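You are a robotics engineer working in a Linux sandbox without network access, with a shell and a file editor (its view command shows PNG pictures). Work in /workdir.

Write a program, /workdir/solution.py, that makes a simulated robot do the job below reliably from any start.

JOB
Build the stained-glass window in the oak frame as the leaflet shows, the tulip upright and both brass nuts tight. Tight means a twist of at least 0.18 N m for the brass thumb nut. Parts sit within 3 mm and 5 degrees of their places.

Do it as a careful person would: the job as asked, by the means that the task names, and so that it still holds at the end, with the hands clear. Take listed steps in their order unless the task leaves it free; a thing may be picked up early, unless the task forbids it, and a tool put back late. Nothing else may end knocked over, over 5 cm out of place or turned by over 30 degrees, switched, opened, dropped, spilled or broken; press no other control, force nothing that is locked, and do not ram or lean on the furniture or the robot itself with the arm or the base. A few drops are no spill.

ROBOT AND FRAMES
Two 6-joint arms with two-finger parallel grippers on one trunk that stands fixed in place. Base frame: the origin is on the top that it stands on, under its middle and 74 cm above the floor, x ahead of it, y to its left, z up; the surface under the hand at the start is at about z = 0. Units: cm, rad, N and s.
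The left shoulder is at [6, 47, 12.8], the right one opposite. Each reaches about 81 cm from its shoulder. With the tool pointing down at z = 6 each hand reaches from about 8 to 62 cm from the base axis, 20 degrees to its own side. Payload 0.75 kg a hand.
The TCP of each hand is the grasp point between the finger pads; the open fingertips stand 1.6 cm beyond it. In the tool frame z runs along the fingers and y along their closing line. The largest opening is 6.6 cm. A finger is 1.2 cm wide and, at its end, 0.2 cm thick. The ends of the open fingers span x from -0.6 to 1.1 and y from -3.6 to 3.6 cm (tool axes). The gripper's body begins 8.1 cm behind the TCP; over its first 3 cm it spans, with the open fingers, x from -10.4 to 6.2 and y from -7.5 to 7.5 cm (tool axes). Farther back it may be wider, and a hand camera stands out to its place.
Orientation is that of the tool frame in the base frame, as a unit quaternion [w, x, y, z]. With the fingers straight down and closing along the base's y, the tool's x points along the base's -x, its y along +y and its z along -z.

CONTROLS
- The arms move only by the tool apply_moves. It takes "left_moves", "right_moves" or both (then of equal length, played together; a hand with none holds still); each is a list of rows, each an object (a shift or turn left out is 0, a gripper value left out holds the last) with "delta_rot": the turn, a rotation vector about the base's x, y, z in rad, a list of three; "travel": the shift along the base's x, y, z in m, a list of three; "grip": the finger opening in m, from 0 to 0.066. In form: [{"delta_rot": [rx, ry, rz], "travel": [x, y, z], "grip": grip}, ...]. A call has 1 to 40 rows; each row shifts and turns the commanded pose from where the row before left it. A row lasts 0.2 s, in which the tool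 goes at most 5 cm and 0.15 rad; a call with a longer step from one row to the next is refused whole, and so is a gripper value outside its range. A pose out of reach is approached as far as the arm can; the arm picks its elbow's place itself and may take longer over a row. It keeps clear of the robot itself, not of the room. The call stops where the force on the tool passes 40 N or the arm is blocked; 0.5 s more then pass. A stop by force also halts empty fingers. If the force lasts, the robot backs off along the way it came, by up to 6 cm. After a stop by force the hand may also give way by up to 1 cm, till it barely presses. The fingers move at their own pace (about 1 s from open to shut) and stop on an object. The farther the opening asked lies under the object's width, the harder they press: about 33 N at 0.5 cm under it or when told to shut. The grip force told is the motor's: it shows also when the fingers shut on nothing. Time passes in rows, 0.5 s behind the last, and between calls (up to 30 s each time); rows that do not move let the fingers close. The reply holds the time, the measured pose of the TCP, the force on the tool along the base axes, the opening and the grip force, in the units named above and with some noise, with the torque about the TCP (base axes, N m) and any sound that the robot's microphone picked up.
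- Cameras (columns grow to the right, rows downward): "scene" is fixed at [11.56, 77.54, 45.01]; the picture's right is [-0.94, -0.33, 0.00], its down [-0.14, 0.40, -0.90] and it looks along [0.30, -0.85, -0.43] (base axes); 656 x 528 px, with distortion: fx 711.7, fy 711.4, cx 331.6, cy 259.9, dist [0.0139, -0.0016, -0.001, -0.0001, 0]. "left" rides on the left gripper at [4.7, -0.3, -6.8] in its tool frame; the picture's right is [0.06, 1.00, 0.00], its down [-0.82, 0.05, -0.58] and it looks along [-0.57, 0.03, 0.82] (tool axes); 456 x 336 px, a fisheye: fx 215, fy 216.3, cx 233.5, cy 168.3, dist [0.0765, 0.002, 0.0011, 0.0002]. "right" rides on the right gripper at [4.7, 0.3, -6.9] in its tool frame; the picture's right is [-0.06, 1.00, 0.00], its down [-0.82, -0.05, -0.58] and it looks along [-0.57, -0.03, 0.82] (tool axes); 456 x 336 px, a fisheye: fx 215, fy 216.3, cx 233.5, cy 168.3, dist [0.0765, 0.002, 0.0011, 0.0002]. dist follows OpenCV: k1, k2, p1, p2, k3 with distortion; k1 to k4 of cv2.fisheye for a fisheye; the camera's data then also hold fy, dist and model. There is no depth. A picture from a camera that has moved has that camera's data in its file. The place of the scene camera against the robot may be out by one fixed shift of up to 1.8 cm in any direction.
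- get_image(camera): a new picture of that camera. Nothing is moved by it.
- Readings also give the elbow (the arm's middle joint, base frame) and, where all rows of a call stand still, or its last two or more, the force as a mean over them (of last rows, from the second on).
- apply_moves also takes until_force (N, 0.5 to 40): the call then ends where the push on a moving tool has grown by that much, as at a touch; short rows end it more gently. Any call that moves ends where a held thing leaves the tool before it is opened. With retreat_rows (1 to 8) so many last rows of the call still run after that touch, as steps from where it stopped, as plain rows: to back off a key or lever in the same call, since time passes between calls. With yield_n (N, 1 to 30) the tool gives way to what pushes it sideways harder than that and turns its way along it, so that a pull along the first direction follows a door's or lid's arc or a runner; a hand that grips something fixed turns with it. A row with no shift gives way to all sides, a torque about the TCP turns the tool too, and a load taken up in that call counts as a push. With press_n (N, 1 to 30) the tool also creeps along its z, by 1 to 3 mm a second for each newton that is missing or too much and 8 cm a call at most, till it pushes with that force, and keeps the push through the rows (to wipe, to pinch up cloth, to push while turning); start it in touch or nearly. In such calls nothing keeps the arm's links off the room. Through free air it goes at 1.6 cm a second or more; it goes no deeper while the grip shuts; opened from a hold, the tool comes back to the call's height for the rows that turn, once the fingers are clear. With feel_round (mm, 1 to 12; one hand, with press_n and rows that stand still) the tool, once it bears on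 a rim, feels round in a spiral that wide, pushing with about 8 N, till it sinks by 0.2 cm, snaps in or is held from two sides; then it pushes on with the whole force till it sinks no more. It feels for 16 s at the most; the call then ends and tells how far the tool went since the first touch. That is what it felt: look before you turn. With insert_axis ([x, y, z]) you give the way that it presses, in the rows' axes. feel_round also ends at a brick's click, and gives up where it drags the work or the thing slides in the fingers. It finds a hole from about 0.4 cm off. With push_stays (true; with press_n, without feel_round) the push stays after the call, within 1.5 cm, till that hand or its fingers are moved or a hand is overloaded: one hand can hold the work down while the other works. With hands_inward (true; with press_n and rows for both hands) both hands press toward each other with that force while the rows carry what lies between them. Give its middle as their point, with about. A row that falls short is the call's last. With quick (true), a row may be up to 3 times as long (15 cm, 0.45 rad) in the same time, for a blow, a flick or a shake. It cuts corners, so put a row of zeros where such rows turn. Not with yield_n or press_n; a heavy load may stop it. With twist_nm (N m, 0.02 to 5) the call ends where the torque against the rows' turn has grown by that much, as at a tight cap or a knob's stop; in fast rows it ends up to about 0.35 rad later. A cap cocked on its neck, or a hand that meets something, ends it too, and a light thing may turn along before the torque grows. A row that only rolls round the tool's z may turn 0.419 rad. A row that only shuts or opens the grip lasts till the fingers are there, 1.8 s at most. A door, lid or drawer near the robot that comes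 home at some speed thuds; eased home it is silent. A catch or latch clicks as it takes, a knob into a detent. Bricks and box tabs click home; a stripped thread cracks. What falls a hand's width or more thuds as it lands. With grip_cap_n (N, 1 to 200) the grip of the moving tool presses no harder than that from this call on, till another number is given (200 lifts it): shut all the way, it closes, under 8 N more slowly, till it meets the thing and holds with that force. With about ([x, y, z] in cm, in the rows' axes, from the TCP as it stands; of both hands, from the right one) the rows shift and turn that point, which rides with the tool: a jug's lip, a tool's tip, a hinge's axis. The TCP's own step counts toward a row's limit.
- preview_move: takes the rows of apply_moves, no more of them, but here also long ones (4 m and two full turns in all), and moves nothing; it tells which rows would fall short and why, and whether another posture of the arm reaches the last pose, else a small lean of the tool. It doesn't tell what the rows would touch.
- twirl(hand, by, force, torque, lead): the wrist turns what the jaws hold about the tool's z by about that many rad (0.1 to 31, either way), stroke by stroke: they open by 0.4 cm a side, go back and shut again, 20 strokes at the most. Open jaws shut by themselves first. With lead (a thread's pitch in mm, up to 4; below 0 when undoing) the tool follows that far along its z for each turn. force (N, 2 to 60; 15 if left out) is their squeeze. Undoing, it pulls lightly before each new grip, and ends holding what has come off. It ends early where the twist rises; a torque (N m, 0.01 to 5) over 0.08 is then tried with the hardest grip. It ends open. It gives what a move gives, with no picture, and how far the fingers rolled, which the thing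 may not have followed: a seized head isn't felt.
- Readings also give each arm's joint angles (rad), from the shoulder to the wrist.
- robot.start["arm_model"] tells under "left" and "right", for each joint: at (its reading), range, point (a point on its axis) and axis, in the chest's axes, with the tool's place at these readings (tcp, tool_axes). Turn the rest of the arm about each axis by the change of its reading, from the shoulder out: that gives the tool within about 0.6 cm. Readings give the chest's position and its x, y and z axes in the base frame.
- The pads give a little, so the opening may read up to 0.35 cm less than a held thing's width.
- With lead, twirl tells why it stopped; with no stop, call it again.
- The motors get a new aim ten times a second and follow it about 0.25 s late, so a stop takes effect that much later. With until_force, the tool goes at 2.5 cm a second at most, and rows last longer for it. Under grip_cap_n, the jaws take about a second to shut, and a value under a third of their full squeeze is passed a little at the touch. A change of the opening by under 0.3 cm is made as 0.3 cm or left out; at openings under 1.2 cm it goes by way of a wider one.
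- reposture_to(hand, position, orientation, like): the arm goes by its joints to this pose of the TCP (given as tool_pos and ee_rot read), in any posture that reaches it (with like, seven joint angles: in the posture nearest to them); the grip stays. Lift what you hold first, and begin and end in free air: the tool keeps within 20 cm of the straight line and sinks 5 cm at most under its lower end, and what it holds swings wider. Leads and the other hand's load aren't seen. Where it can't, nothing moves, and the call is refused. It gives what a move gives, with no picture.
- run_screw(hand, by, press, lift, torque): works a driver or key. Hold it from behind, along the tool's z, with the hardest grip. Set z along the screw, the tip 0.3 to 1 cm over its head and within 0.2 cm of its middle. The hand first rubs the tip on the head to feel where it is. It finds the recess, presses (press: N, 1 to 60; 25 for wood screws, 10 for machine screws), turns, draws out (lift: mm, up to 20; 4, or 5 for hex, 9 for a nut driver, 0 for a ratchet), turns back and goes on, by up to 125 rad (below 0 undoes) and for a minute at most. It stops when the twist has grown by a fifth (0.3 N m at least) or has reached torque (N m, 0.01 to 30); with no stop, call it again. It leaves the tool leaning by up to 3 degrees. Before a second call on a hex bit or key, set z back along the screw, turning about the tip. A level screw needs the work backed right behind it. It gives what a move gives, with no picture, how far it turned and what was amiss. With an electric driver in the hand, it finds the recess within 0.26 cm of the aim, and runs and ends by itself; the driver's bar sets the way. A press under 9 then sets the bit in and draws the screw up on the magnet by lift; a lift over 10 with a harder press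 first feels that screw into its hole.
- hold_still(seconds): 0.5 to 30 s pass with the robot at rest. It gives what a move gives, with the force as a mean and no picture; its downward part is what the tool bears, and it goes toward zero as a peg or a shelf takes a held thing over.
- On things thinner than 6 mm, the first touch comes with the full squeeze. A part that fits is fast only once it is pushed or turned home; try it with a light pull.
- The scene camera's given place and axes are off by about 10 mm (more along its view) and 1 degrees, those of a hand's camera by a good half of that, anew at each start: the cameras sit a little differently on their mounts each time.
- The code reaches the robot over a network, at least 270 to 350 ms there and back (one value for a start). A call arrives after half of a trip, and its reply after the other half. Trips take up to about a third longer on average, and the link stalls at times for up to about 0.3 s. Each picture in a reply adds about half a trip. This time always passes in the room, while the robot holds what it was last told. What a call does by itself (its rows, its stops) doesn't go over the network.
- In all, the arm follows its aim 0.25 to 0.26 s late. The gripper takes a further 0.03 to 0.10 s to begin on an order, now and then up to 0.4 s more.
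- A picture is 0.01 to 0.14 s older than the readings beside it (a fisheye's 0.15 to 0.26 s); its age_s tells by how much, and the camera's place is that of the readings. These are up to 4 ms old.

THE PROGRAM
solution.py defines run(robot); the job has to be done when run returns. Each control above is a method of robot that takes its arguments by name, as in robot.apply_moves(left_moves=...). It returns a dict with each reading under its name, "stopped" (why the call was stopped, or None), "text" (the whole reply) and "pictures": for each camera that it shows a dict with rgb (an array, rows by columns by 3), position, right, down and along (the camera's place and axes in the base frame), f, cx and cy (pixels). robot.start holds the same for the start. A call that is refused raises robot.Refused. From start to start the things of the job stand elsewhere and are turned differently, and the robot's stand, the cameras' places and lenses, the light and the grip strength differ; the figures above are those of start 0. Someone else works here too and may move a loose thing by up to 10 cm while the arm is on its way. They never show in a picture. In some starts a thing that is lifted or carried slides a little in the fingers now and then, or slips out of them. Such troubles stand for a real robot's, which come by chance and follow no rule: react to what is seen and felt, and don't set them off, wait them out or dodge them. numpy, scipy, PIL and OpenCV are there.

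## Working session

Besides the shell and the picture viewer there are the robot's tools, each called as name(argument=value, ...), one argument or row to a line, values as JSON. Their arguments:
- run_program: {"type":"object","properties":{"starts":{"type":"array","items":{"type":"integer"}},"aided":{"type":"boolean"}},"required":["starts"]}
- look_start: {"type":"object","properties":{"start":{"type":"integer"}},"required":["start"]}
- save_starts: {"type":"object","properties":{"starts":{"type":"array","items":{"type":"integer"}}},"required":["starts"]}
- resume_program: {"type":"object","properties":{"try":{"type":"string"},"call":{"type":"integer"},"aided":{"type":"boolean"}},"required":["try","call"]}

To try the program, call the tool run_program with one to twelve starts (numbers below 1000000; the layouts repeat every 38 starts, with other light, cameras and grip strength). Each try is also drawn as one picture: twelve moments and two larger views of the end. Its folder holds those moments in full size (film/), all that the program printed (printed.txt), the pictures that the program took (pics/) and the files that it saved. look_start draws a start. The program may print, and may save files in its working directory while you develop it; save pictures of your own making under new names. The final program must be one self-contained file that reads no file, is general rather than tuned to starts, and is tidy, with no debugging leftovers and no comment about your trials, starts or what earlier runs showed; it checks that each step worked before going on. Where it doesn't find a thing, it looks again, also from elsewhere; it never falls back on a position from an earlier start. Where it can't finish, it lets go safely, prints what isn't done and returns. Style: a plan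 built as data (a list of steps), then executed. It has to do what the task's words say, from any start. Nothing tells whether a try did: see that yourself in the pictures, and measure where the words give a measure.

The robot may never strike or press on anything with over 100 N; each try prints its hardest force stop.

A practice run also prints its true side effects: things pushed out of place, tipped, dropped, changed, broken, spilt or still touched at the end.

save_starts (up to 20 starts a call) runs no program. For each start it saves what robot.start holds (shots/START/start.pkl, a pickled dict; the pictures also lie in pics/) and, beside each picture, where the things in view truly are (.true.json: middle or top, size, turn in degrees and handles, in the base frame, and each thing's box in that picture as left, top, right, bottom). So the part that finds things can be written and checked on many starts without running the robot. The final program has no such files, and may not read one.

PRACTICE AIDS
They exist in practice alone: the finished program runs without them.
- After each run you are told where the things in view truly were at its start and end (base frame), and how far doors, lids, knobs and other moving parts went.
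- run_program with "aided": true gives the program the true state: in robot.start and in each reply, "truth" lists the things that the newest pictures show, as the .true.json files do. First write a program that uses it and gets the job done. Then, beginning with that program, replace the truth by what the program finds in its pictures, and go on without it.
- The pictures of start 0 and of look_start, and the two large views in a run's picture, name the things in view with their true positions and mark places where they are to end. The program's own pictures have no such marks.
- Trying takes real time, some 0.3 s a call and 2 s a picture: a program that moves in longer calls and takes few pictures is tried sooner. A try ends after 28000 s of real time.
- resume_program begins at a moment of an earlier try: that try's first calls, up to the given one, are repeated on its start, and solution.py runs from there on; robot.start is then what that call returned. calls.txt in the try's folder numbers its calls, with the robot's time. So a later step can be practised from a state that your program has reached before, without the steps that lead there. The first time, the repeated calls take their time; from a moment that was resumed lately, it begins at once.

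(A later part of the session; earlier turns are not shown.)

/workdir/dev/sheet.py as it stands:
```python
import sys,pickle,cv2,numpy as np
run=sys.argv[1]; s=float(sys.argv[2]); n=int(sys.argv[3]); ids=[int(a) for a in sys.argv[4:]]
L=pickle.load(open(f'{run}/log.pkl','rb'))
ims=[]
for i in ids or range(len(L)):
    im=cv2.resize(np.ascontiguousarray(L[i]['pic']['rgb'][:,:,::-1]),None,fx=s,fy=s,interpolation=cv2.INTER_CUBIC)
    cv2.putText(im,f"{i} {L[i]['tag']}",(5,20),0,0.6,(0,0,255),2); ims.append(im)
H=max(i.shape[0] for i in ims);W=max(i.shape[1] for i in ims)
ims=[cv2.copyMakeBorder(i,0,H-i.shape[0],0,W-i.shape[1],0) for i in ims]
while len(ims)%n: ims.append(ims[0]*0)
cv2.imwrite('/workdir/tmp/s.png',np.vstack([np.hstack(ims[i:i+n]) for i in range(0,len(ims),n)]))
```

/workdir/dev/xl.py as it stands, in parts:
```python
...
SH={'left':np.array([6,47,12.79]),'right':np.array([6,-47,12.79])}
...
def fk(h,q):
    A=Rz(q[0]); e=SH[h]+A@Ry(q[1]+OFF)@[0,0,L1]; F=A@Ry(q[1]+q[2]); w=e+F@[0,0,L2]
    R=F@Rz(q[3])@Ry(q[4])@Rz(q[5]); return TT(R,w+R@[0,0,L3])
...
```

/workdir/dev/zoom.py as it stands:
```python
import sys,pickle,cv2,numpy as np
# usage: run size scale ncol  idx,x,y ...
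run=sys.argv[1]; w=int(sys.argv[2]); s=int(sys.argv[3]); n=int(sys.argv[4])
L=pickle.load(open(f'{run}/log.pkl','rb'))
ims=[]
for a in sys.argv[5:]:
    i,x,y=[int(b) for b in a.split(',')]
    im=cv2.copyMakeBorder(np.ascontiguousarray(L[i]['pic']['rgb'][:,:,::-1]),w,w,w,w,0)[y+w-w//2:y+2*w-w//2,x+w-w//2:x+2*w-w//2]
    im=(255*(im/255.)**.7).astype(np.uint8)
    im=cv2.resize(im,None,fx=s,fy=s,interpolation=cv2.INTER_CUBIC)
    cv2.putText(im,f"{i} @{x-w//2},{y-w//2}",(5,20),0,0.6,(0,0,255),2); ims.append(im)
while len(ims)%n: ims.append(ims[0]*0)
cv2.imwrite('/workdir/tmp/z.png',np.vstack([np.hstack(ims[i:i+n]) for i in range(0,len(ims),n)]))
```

View /workdir/tmp/s.png

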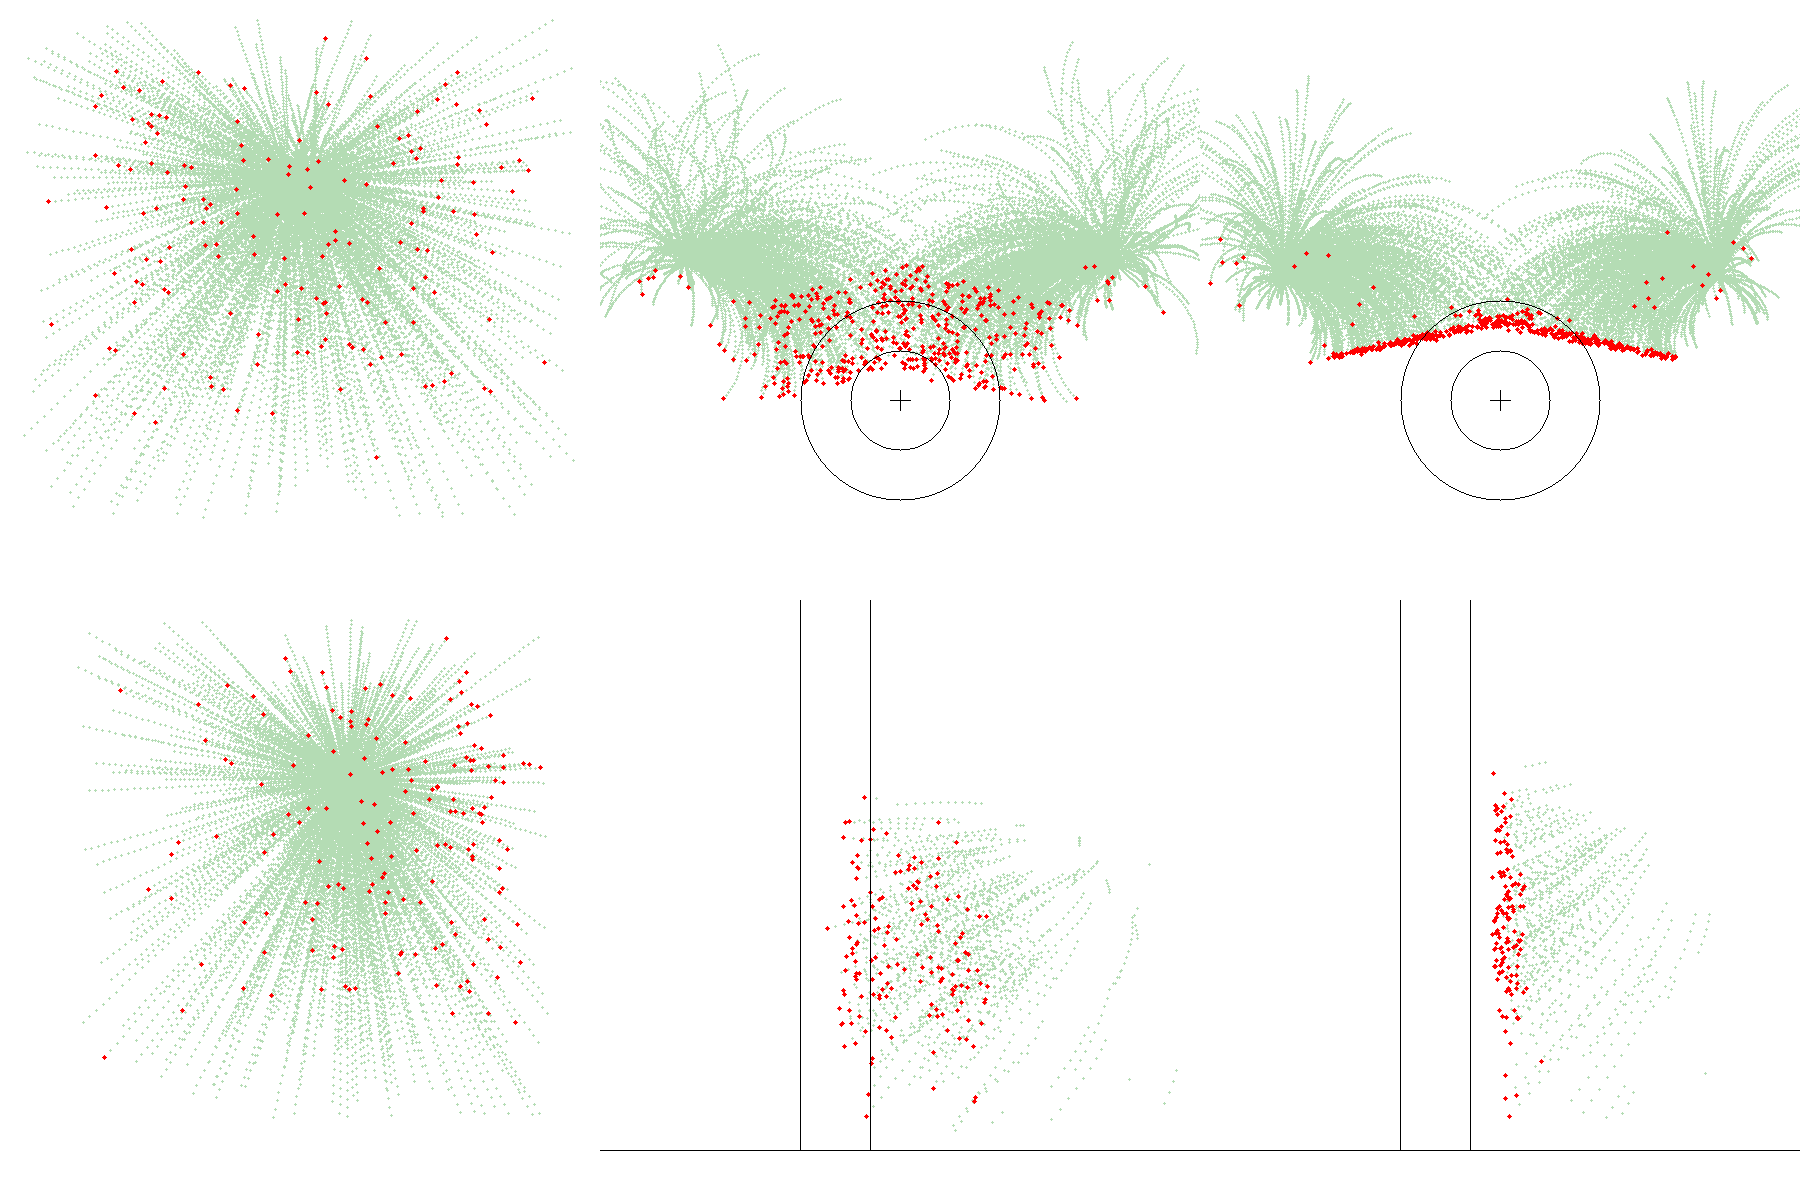

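```bash
cd /workdir; python3 - <<'E'
import pickle,sys
sys.path.insert(0,'dev')
from xl import *
np.set_printoptions(precision=2,suppress=True,linewidth=200)
good,bad=pickle.load(open('tmp/pv.pkl','rb'))
for h in SH:
    g=-1 if h=='left' else 1
    B=np.array([q for k,q in bad if k==h]);G=np.array([q for k,q in good if k==h])
    print(h,np.percentile(B[:,0]*g,[3,6,10,25,50,75,100]),'good max',np.sort(G[:,0]*g)[-5:],(G[:,0]*g).min())
    for q in B[B[:,0]*g<1.31]:
        T=fk(h,q);print('  ',q,T[:3,3],round(np.hypot(*(T[:2,3]-SH[h][:2])),1),round(np.hypot(*T[:2,3]),1))
    TG=np.array([fk(h,q)[:3,3] for q in G]);d=np.hypot(*(TG[:,:2]-SH[h][:2]).T);i=np.argsort(d)[:4];print('nearest good',TG[i],d[i]);d=np.hypot(*TG[:,:2].T);i=np.argsort(d)[:4];print(TG[i])
E
```

```text
left [0.32 1.18 1.35 1.36 1.37 1.38 1.41] good max [1.36 1.36 1.36 1.37 1.37] -0.5839402451608767
   [-0.5   0.42  2.44 -0.57  1.43 -0.66] [10.38 32.41  1.59] 15.2 34.0
   [ 0.39  0.23  2.37 -0.36  1.85  1.44] [17.6  44.5  10.44] 11.9 47.9
   [-0.92  0.12  2.39 -0.15  1.61 -1.22] [10.22 36.61  6.54] 11.2 38.0
   [-0.61  0.48  2.48 -0.56  1.83  1.64] [ 6.3  34.28  9.31] 12.7 34.9
   [ 0.37  0.69  2.79 -1.82  1.61  1.66] [30.45 35.76  3.05] 26.9 47.0
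   [-1.26  0.21  2.42  0.41  1.92 -1.45] [15.75 41.21 12.31] 11.3 44.1
   [ 0.57 -0.05  2.63 -0.47  1.23  0.84] [18.74 45.1   2.95] 12.9 48.8
   [-1.07  0.5   2.88 -2.57  1.86  1.43] [11.34 16.01  9.09] 31.4 19.6
   [0.38 0.45 2.54 1.26 1.67 1.27] [14.53 70.85  8.55] 25.3 72.3
   [-0.96 -0.15  2.49 -0.22  1.32 -0.88] [10.22 33.51  5.49] 14.1 35.0
   [-1.29 -0.11  2.45  0.15  1.95 -1.07] [10.31 41.99 14.4 ] 6.6 43.2
   [-0.35 -0.14  2.41  0.12  1.75 -1.56] [15.56 46.07 11.42] 9.6 48.6
   [ 0.19 -0.16  2.49 -0.11  1.27 -0.86] [20.33 47.51  4.96] 14.3 51.7
   [ 0.26 -0.24  2.49  0.05  1.26 -1.62] [20.12 51.74  5.92] 14.9 55.5
   [ 0.33  0.43  2.39 -0.47  1.48 -1.01] [19.6  42.03  1.79] 14.5 46.4
   [-1.23  0.48  2.23 -1.94  1.56 -1.82] [ 1.26  4.64 12.2 ] 42.6 4.8
   [-0.28  0.1   2.61  0.98  1.55  1.49] [21.73 59.72  9.82] 20.2 63.6
   [-1.29  0.39  1.74 -1.21  1.48  1.28] [-0.81  3.13 15.5 ] 44.4 3.2
   [-1.3   0.25  1.81 -1.59  1.32 -0.56] [-0.64 -0.74 24.27] 48.2 1.0
   [-1.17 -0.73  2.63  0.04  1.33  0.37] [11.05 37.06  9.61] 11.2 38.7
   [-1.09 -0.29  2.58  0.4   1.79 -1.48] [14.84 46.39 12.92] 8.9 48.7
nearest good [[10.61 41.47 14.32]
 [10.96 40.95 14.28]
 [11.36 40.43 14.29]
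 [14.98 45.96 12.95]] [7.2  7.83 8.48 9.04]
[[ 0.27 -0.38 18.13]
 [-0.27  0.56 29.88]
 [ 0.63 -0.19 24.54]
 [ 1.39  0.09 18.95]]
right [0.46 1.27 1.34 1.36 1.37 1.38 1.41] good max [1.44 1.47 1.51 1.54 1.58] -0.5813831069655732
   [ 0.18 -0.3   2.74 -0.75  0.88  2.57] [ 23.44 -54.38   3.26] 18.9 59.2
   [-0.07  0.48  2.49  0.73  1.45  1.3 ] [ 17.19 -34.46   2.21] 16.8 38.5
   [ 1.28  0.32  2.12  1.77  1.24 -0.96] [ 0.1  -1.82 13.91] 45.6 1.8
   [ 1.29  0.77  1.97  2.14  1.58 -1.76] [2.85 2.66 7.04] 49.8 3.9
   [-0.14  0.32  2.57  0.88  1.6  -0.11] [ 18.16 -33.25   7.82] 18.4 37.9
   [ 0.91  0.31  2.65  0.83  1.65 -2.15] [ -1.48 -32.72   9.05] 16.1 32.8
   [ 0.67 -0.1   2.5  -0.29  1.68 -0.62] [ 15.6  -46.55   9.96] 9.6 49.1
   [ 0.27 -0.34  2.55  0.13  1.45 -2.04] [ 14.8  -41.95   7.94] 10.1 44.5
   [ 1.28  0.99  1.08  1.58  1.93 -2.21] [ 1.75  4.79 13.32] 52.0 5.1
   [ 0.26 -0.04  2.84 -1.01  1.6   2.12] [ 14.73 -62.2   11.75] 17.5 63.9
   [ 0.52  0.23  2.51 -0.63  1.83 -2.15] [ 18.58 -52.92  11.62] 13.9 56.1
   [0.79 0.44 2.48 0.99 1.74 1.76] [  3.89 -25.71   9.  ] 21.4 26.0
   [ 0.01  0.29  2.47  0.46  1.3  -1.77] [ 17.56 -38.31   0.52] 14.5 42.1
   [ 0.45  0.37  2.28 -0.18  1.52 -0.67] [ 19.96 -44.11   1.97] 14.3 48.4
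   [ 1.27  0.72  1.53  1.5   1.72 -2.44] [ 0.4   1.37 13.42] 48.7 1.4
   [ 0.38  0.63  2.52  0.89  1.43 -1.65] [  9.26 -29.13   0.88] 18.2 30.6
   [ 1.14  0.55  2.35 -0.29  2.08  0.27] [ 14.44 -40.55  11.61] 10.6 43.0
   [ 0.88  0.78  2.46 -1.37  1.76 -1.59] [ 32.85 -44.59   4.29] 27.0 55.4
   [ 1.01 -0.15  2.46 -0.13  1.64  1.67] [ 13.21 -40.37   9.52] 9.8 42.5
   [ 0.37 -0.16  2.7   1.22  1.25  1.37] [ 14.76 -24.51   9.79] 24.1 28.6
nearest good [[ 13.93 -42.26  16.36]
 [ 14.37 -42.21  16.4 ]
 [ 16.02 -46.15  10.07]
 [ 14.83 -42.17  16.44]] [ 9.23  9.64 10.05 10.06]
[[ 0.95 -0.37 34.44]
 [-1.03 -0.03 34.43]
 [-0.32  1.2  42.51]
 [ 1.25  0.93 42.28]]
```

```bash
cd /workdir; python3 dev/sheet.py runs/008_start38 1 4 12 13 16 17 27 28 29 30; cp tmp/s.png tmp/s1.png; python3 dev/sheet.py runs/005_start0 1 4 12 13 14 15; python3 -c "
import cv2,numpy as np
cv2.imwrite('tmp/s.png',np.vstack([cv2.imread('tmp/s1.png'),cv2.imread('tmp/s.png')]))"
```

```text
(no output)
```

View /workdir/tmp/s.png

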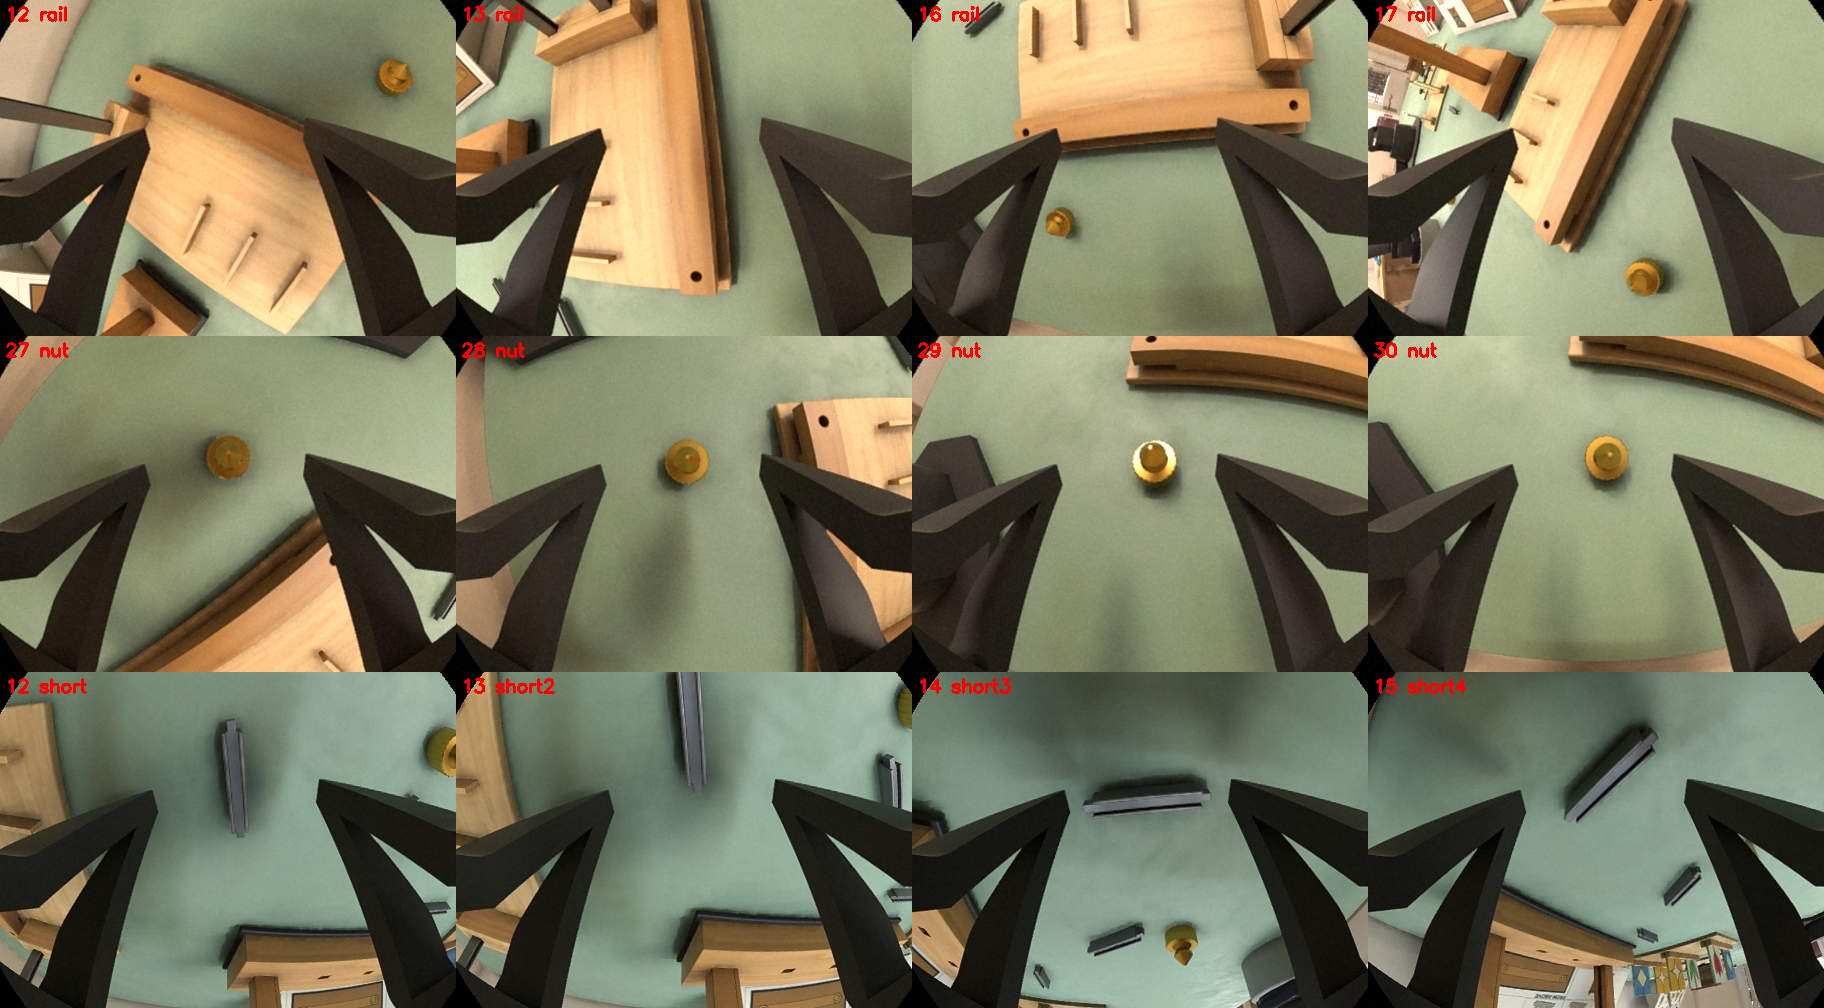

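```bash
cd /workdir; python3 dev/zoom.py runs/005_start0 70 6 4 12,232,70 14,285,125 15,265,80 14,268,272; cp tmp/z.png tmp/z1.png; python3 dev/zoom.py runs/008_start38 70 6 4 12,396,77 29,243,127 29,245,35 17,276,277; cp tmp/z.png tmp/z2.png;  python3 dev/zoom.py runs/008_start0 70 6 4 0,517,318 0,472,320 0,368,145 0,385,355; python3 -c "
import cv2,numpy as np
cv2.imwrite('tmp/s.png',np.vstack([cv2.imread('tmp/z1.png'),cv2.imread('tmp/z2.png'),cv2.imread('tmp/z.png')]))"
```

```text
(no output)
```

View /workdir/tmp/s.png

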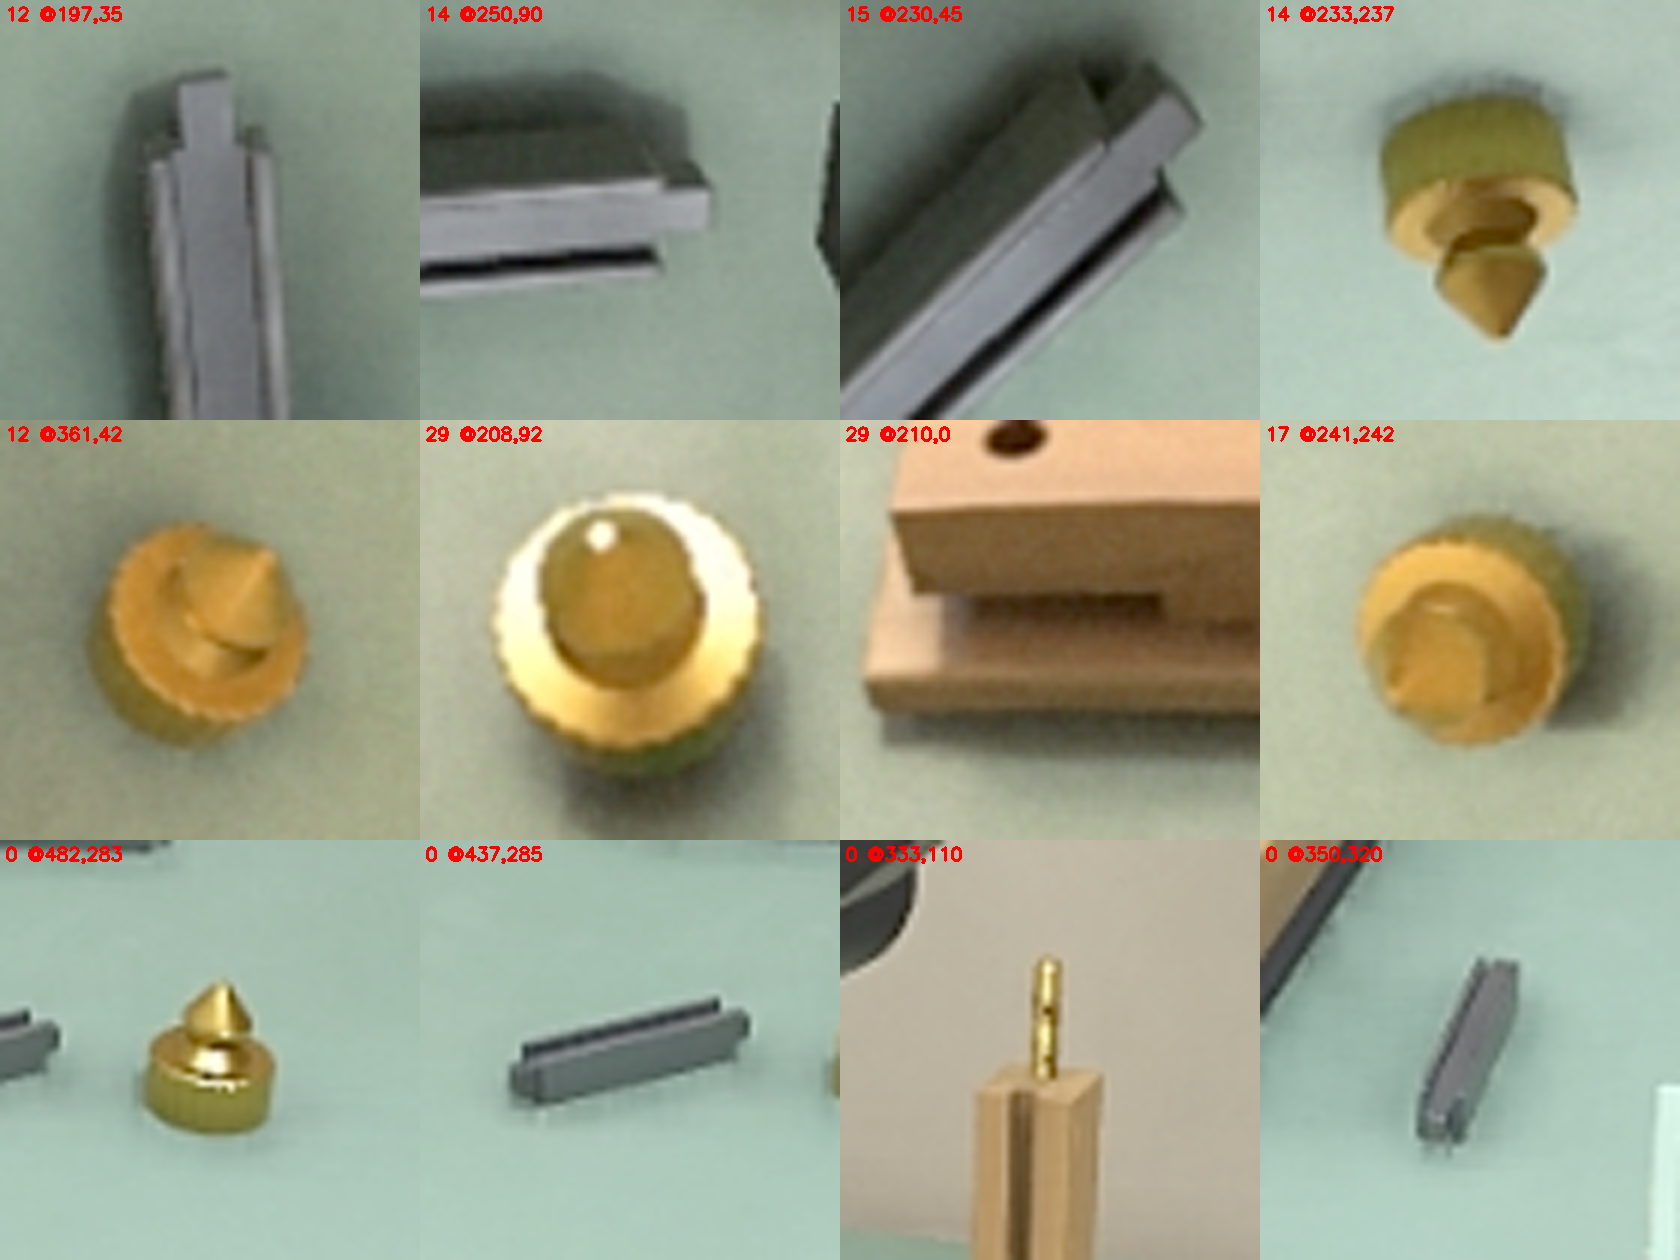

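```bash
cd /workdir; cat > dev/col.py <<'E'
import pickle,cv2,numpy as np
def feat(rgb):
    l=np.log(cv2.GaussianBlur(rgb.astype(np.float32),(0,0),.7)+10);return np.dstack([l[...,0]-l[...,1],l[...,2]-l[...,1],l[...,1]])
ims=[]
def add(rgb,name):
    f=feat(rgb);g=(f[...,0]<-.04)&(f[...,1]<.02)&(f[...,1]>-.35)&(f[...,2]>4.4)
    t=np.median(f[g],0);x=(f-t).reshape(-1,3);c=rgb.reshape(-1,3)[:,::-1];print(name,t.round(2),end=' ')
    im=np.full((300,460,3),255,np.uint8)
    u=np.clip(70+x[:,0]*250,0,229).astype(int);v=np.clip(70-x[:,1]*170,0,299).astype(int);im[v,u]=c
    v=np.clip(60-x[:,2]*100,0,299).astype(int);im[v,u+230]=c
    im[70,:230]=0;im[60,230:]=0;im[:,70]=0;im[:,300]=0;im[:,120]=200;im[:,350]=200;ims.append(im)
for i in (1,2,3,5,9,14,21,30):
    d=pickle.load(open(f'shots/{i}/start.pkl','rb'));add(d['pictures']['right']['rgb'],i)
L=pickle.load(open('runs/008_start38/log.pkl','rb'))
for i in(0,12,19,28):add(L[i]['pic']['rgb'],i)
L=pickle.load(open('runs/005_start0/log.pkl','rb'))
for i in(4,8,14,18):add(L[i]['pic']['rgb'],i)
cv2.imwrite('tmp/s.png',np.vstack([np.hstack(ims[i:i+4]) for i in range(0,16,4)]))
E
python3 dev/col.py
```

```text
1 [-0.13 -0.14  5.15] 2 [-0.17 -0.13  5.1 ] 3 [-0.08 -0.21  4.97] 5 [-0.08 -0.18  5.13] 9 [-0.09 -0.18  5.04] 14 [-0.13 -0.12  5.31] 21 [-0.12 -0.11  5.09] 30 [-0.14 -0.12  5.01] 0 [-0.09 -0.22  5.24] 12 [-0.05 -0.23  5.09] 19 [-0.05 -0.22  5.21] 28 [-0.05 -0.23  5.06] 4 [-0.16 -0.13  4.96] 8 [-0.16 -0.14  4.84] 14 [-0.15 -0.12  4.99] 18 [-0.17 -0.12  5.06] 
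```

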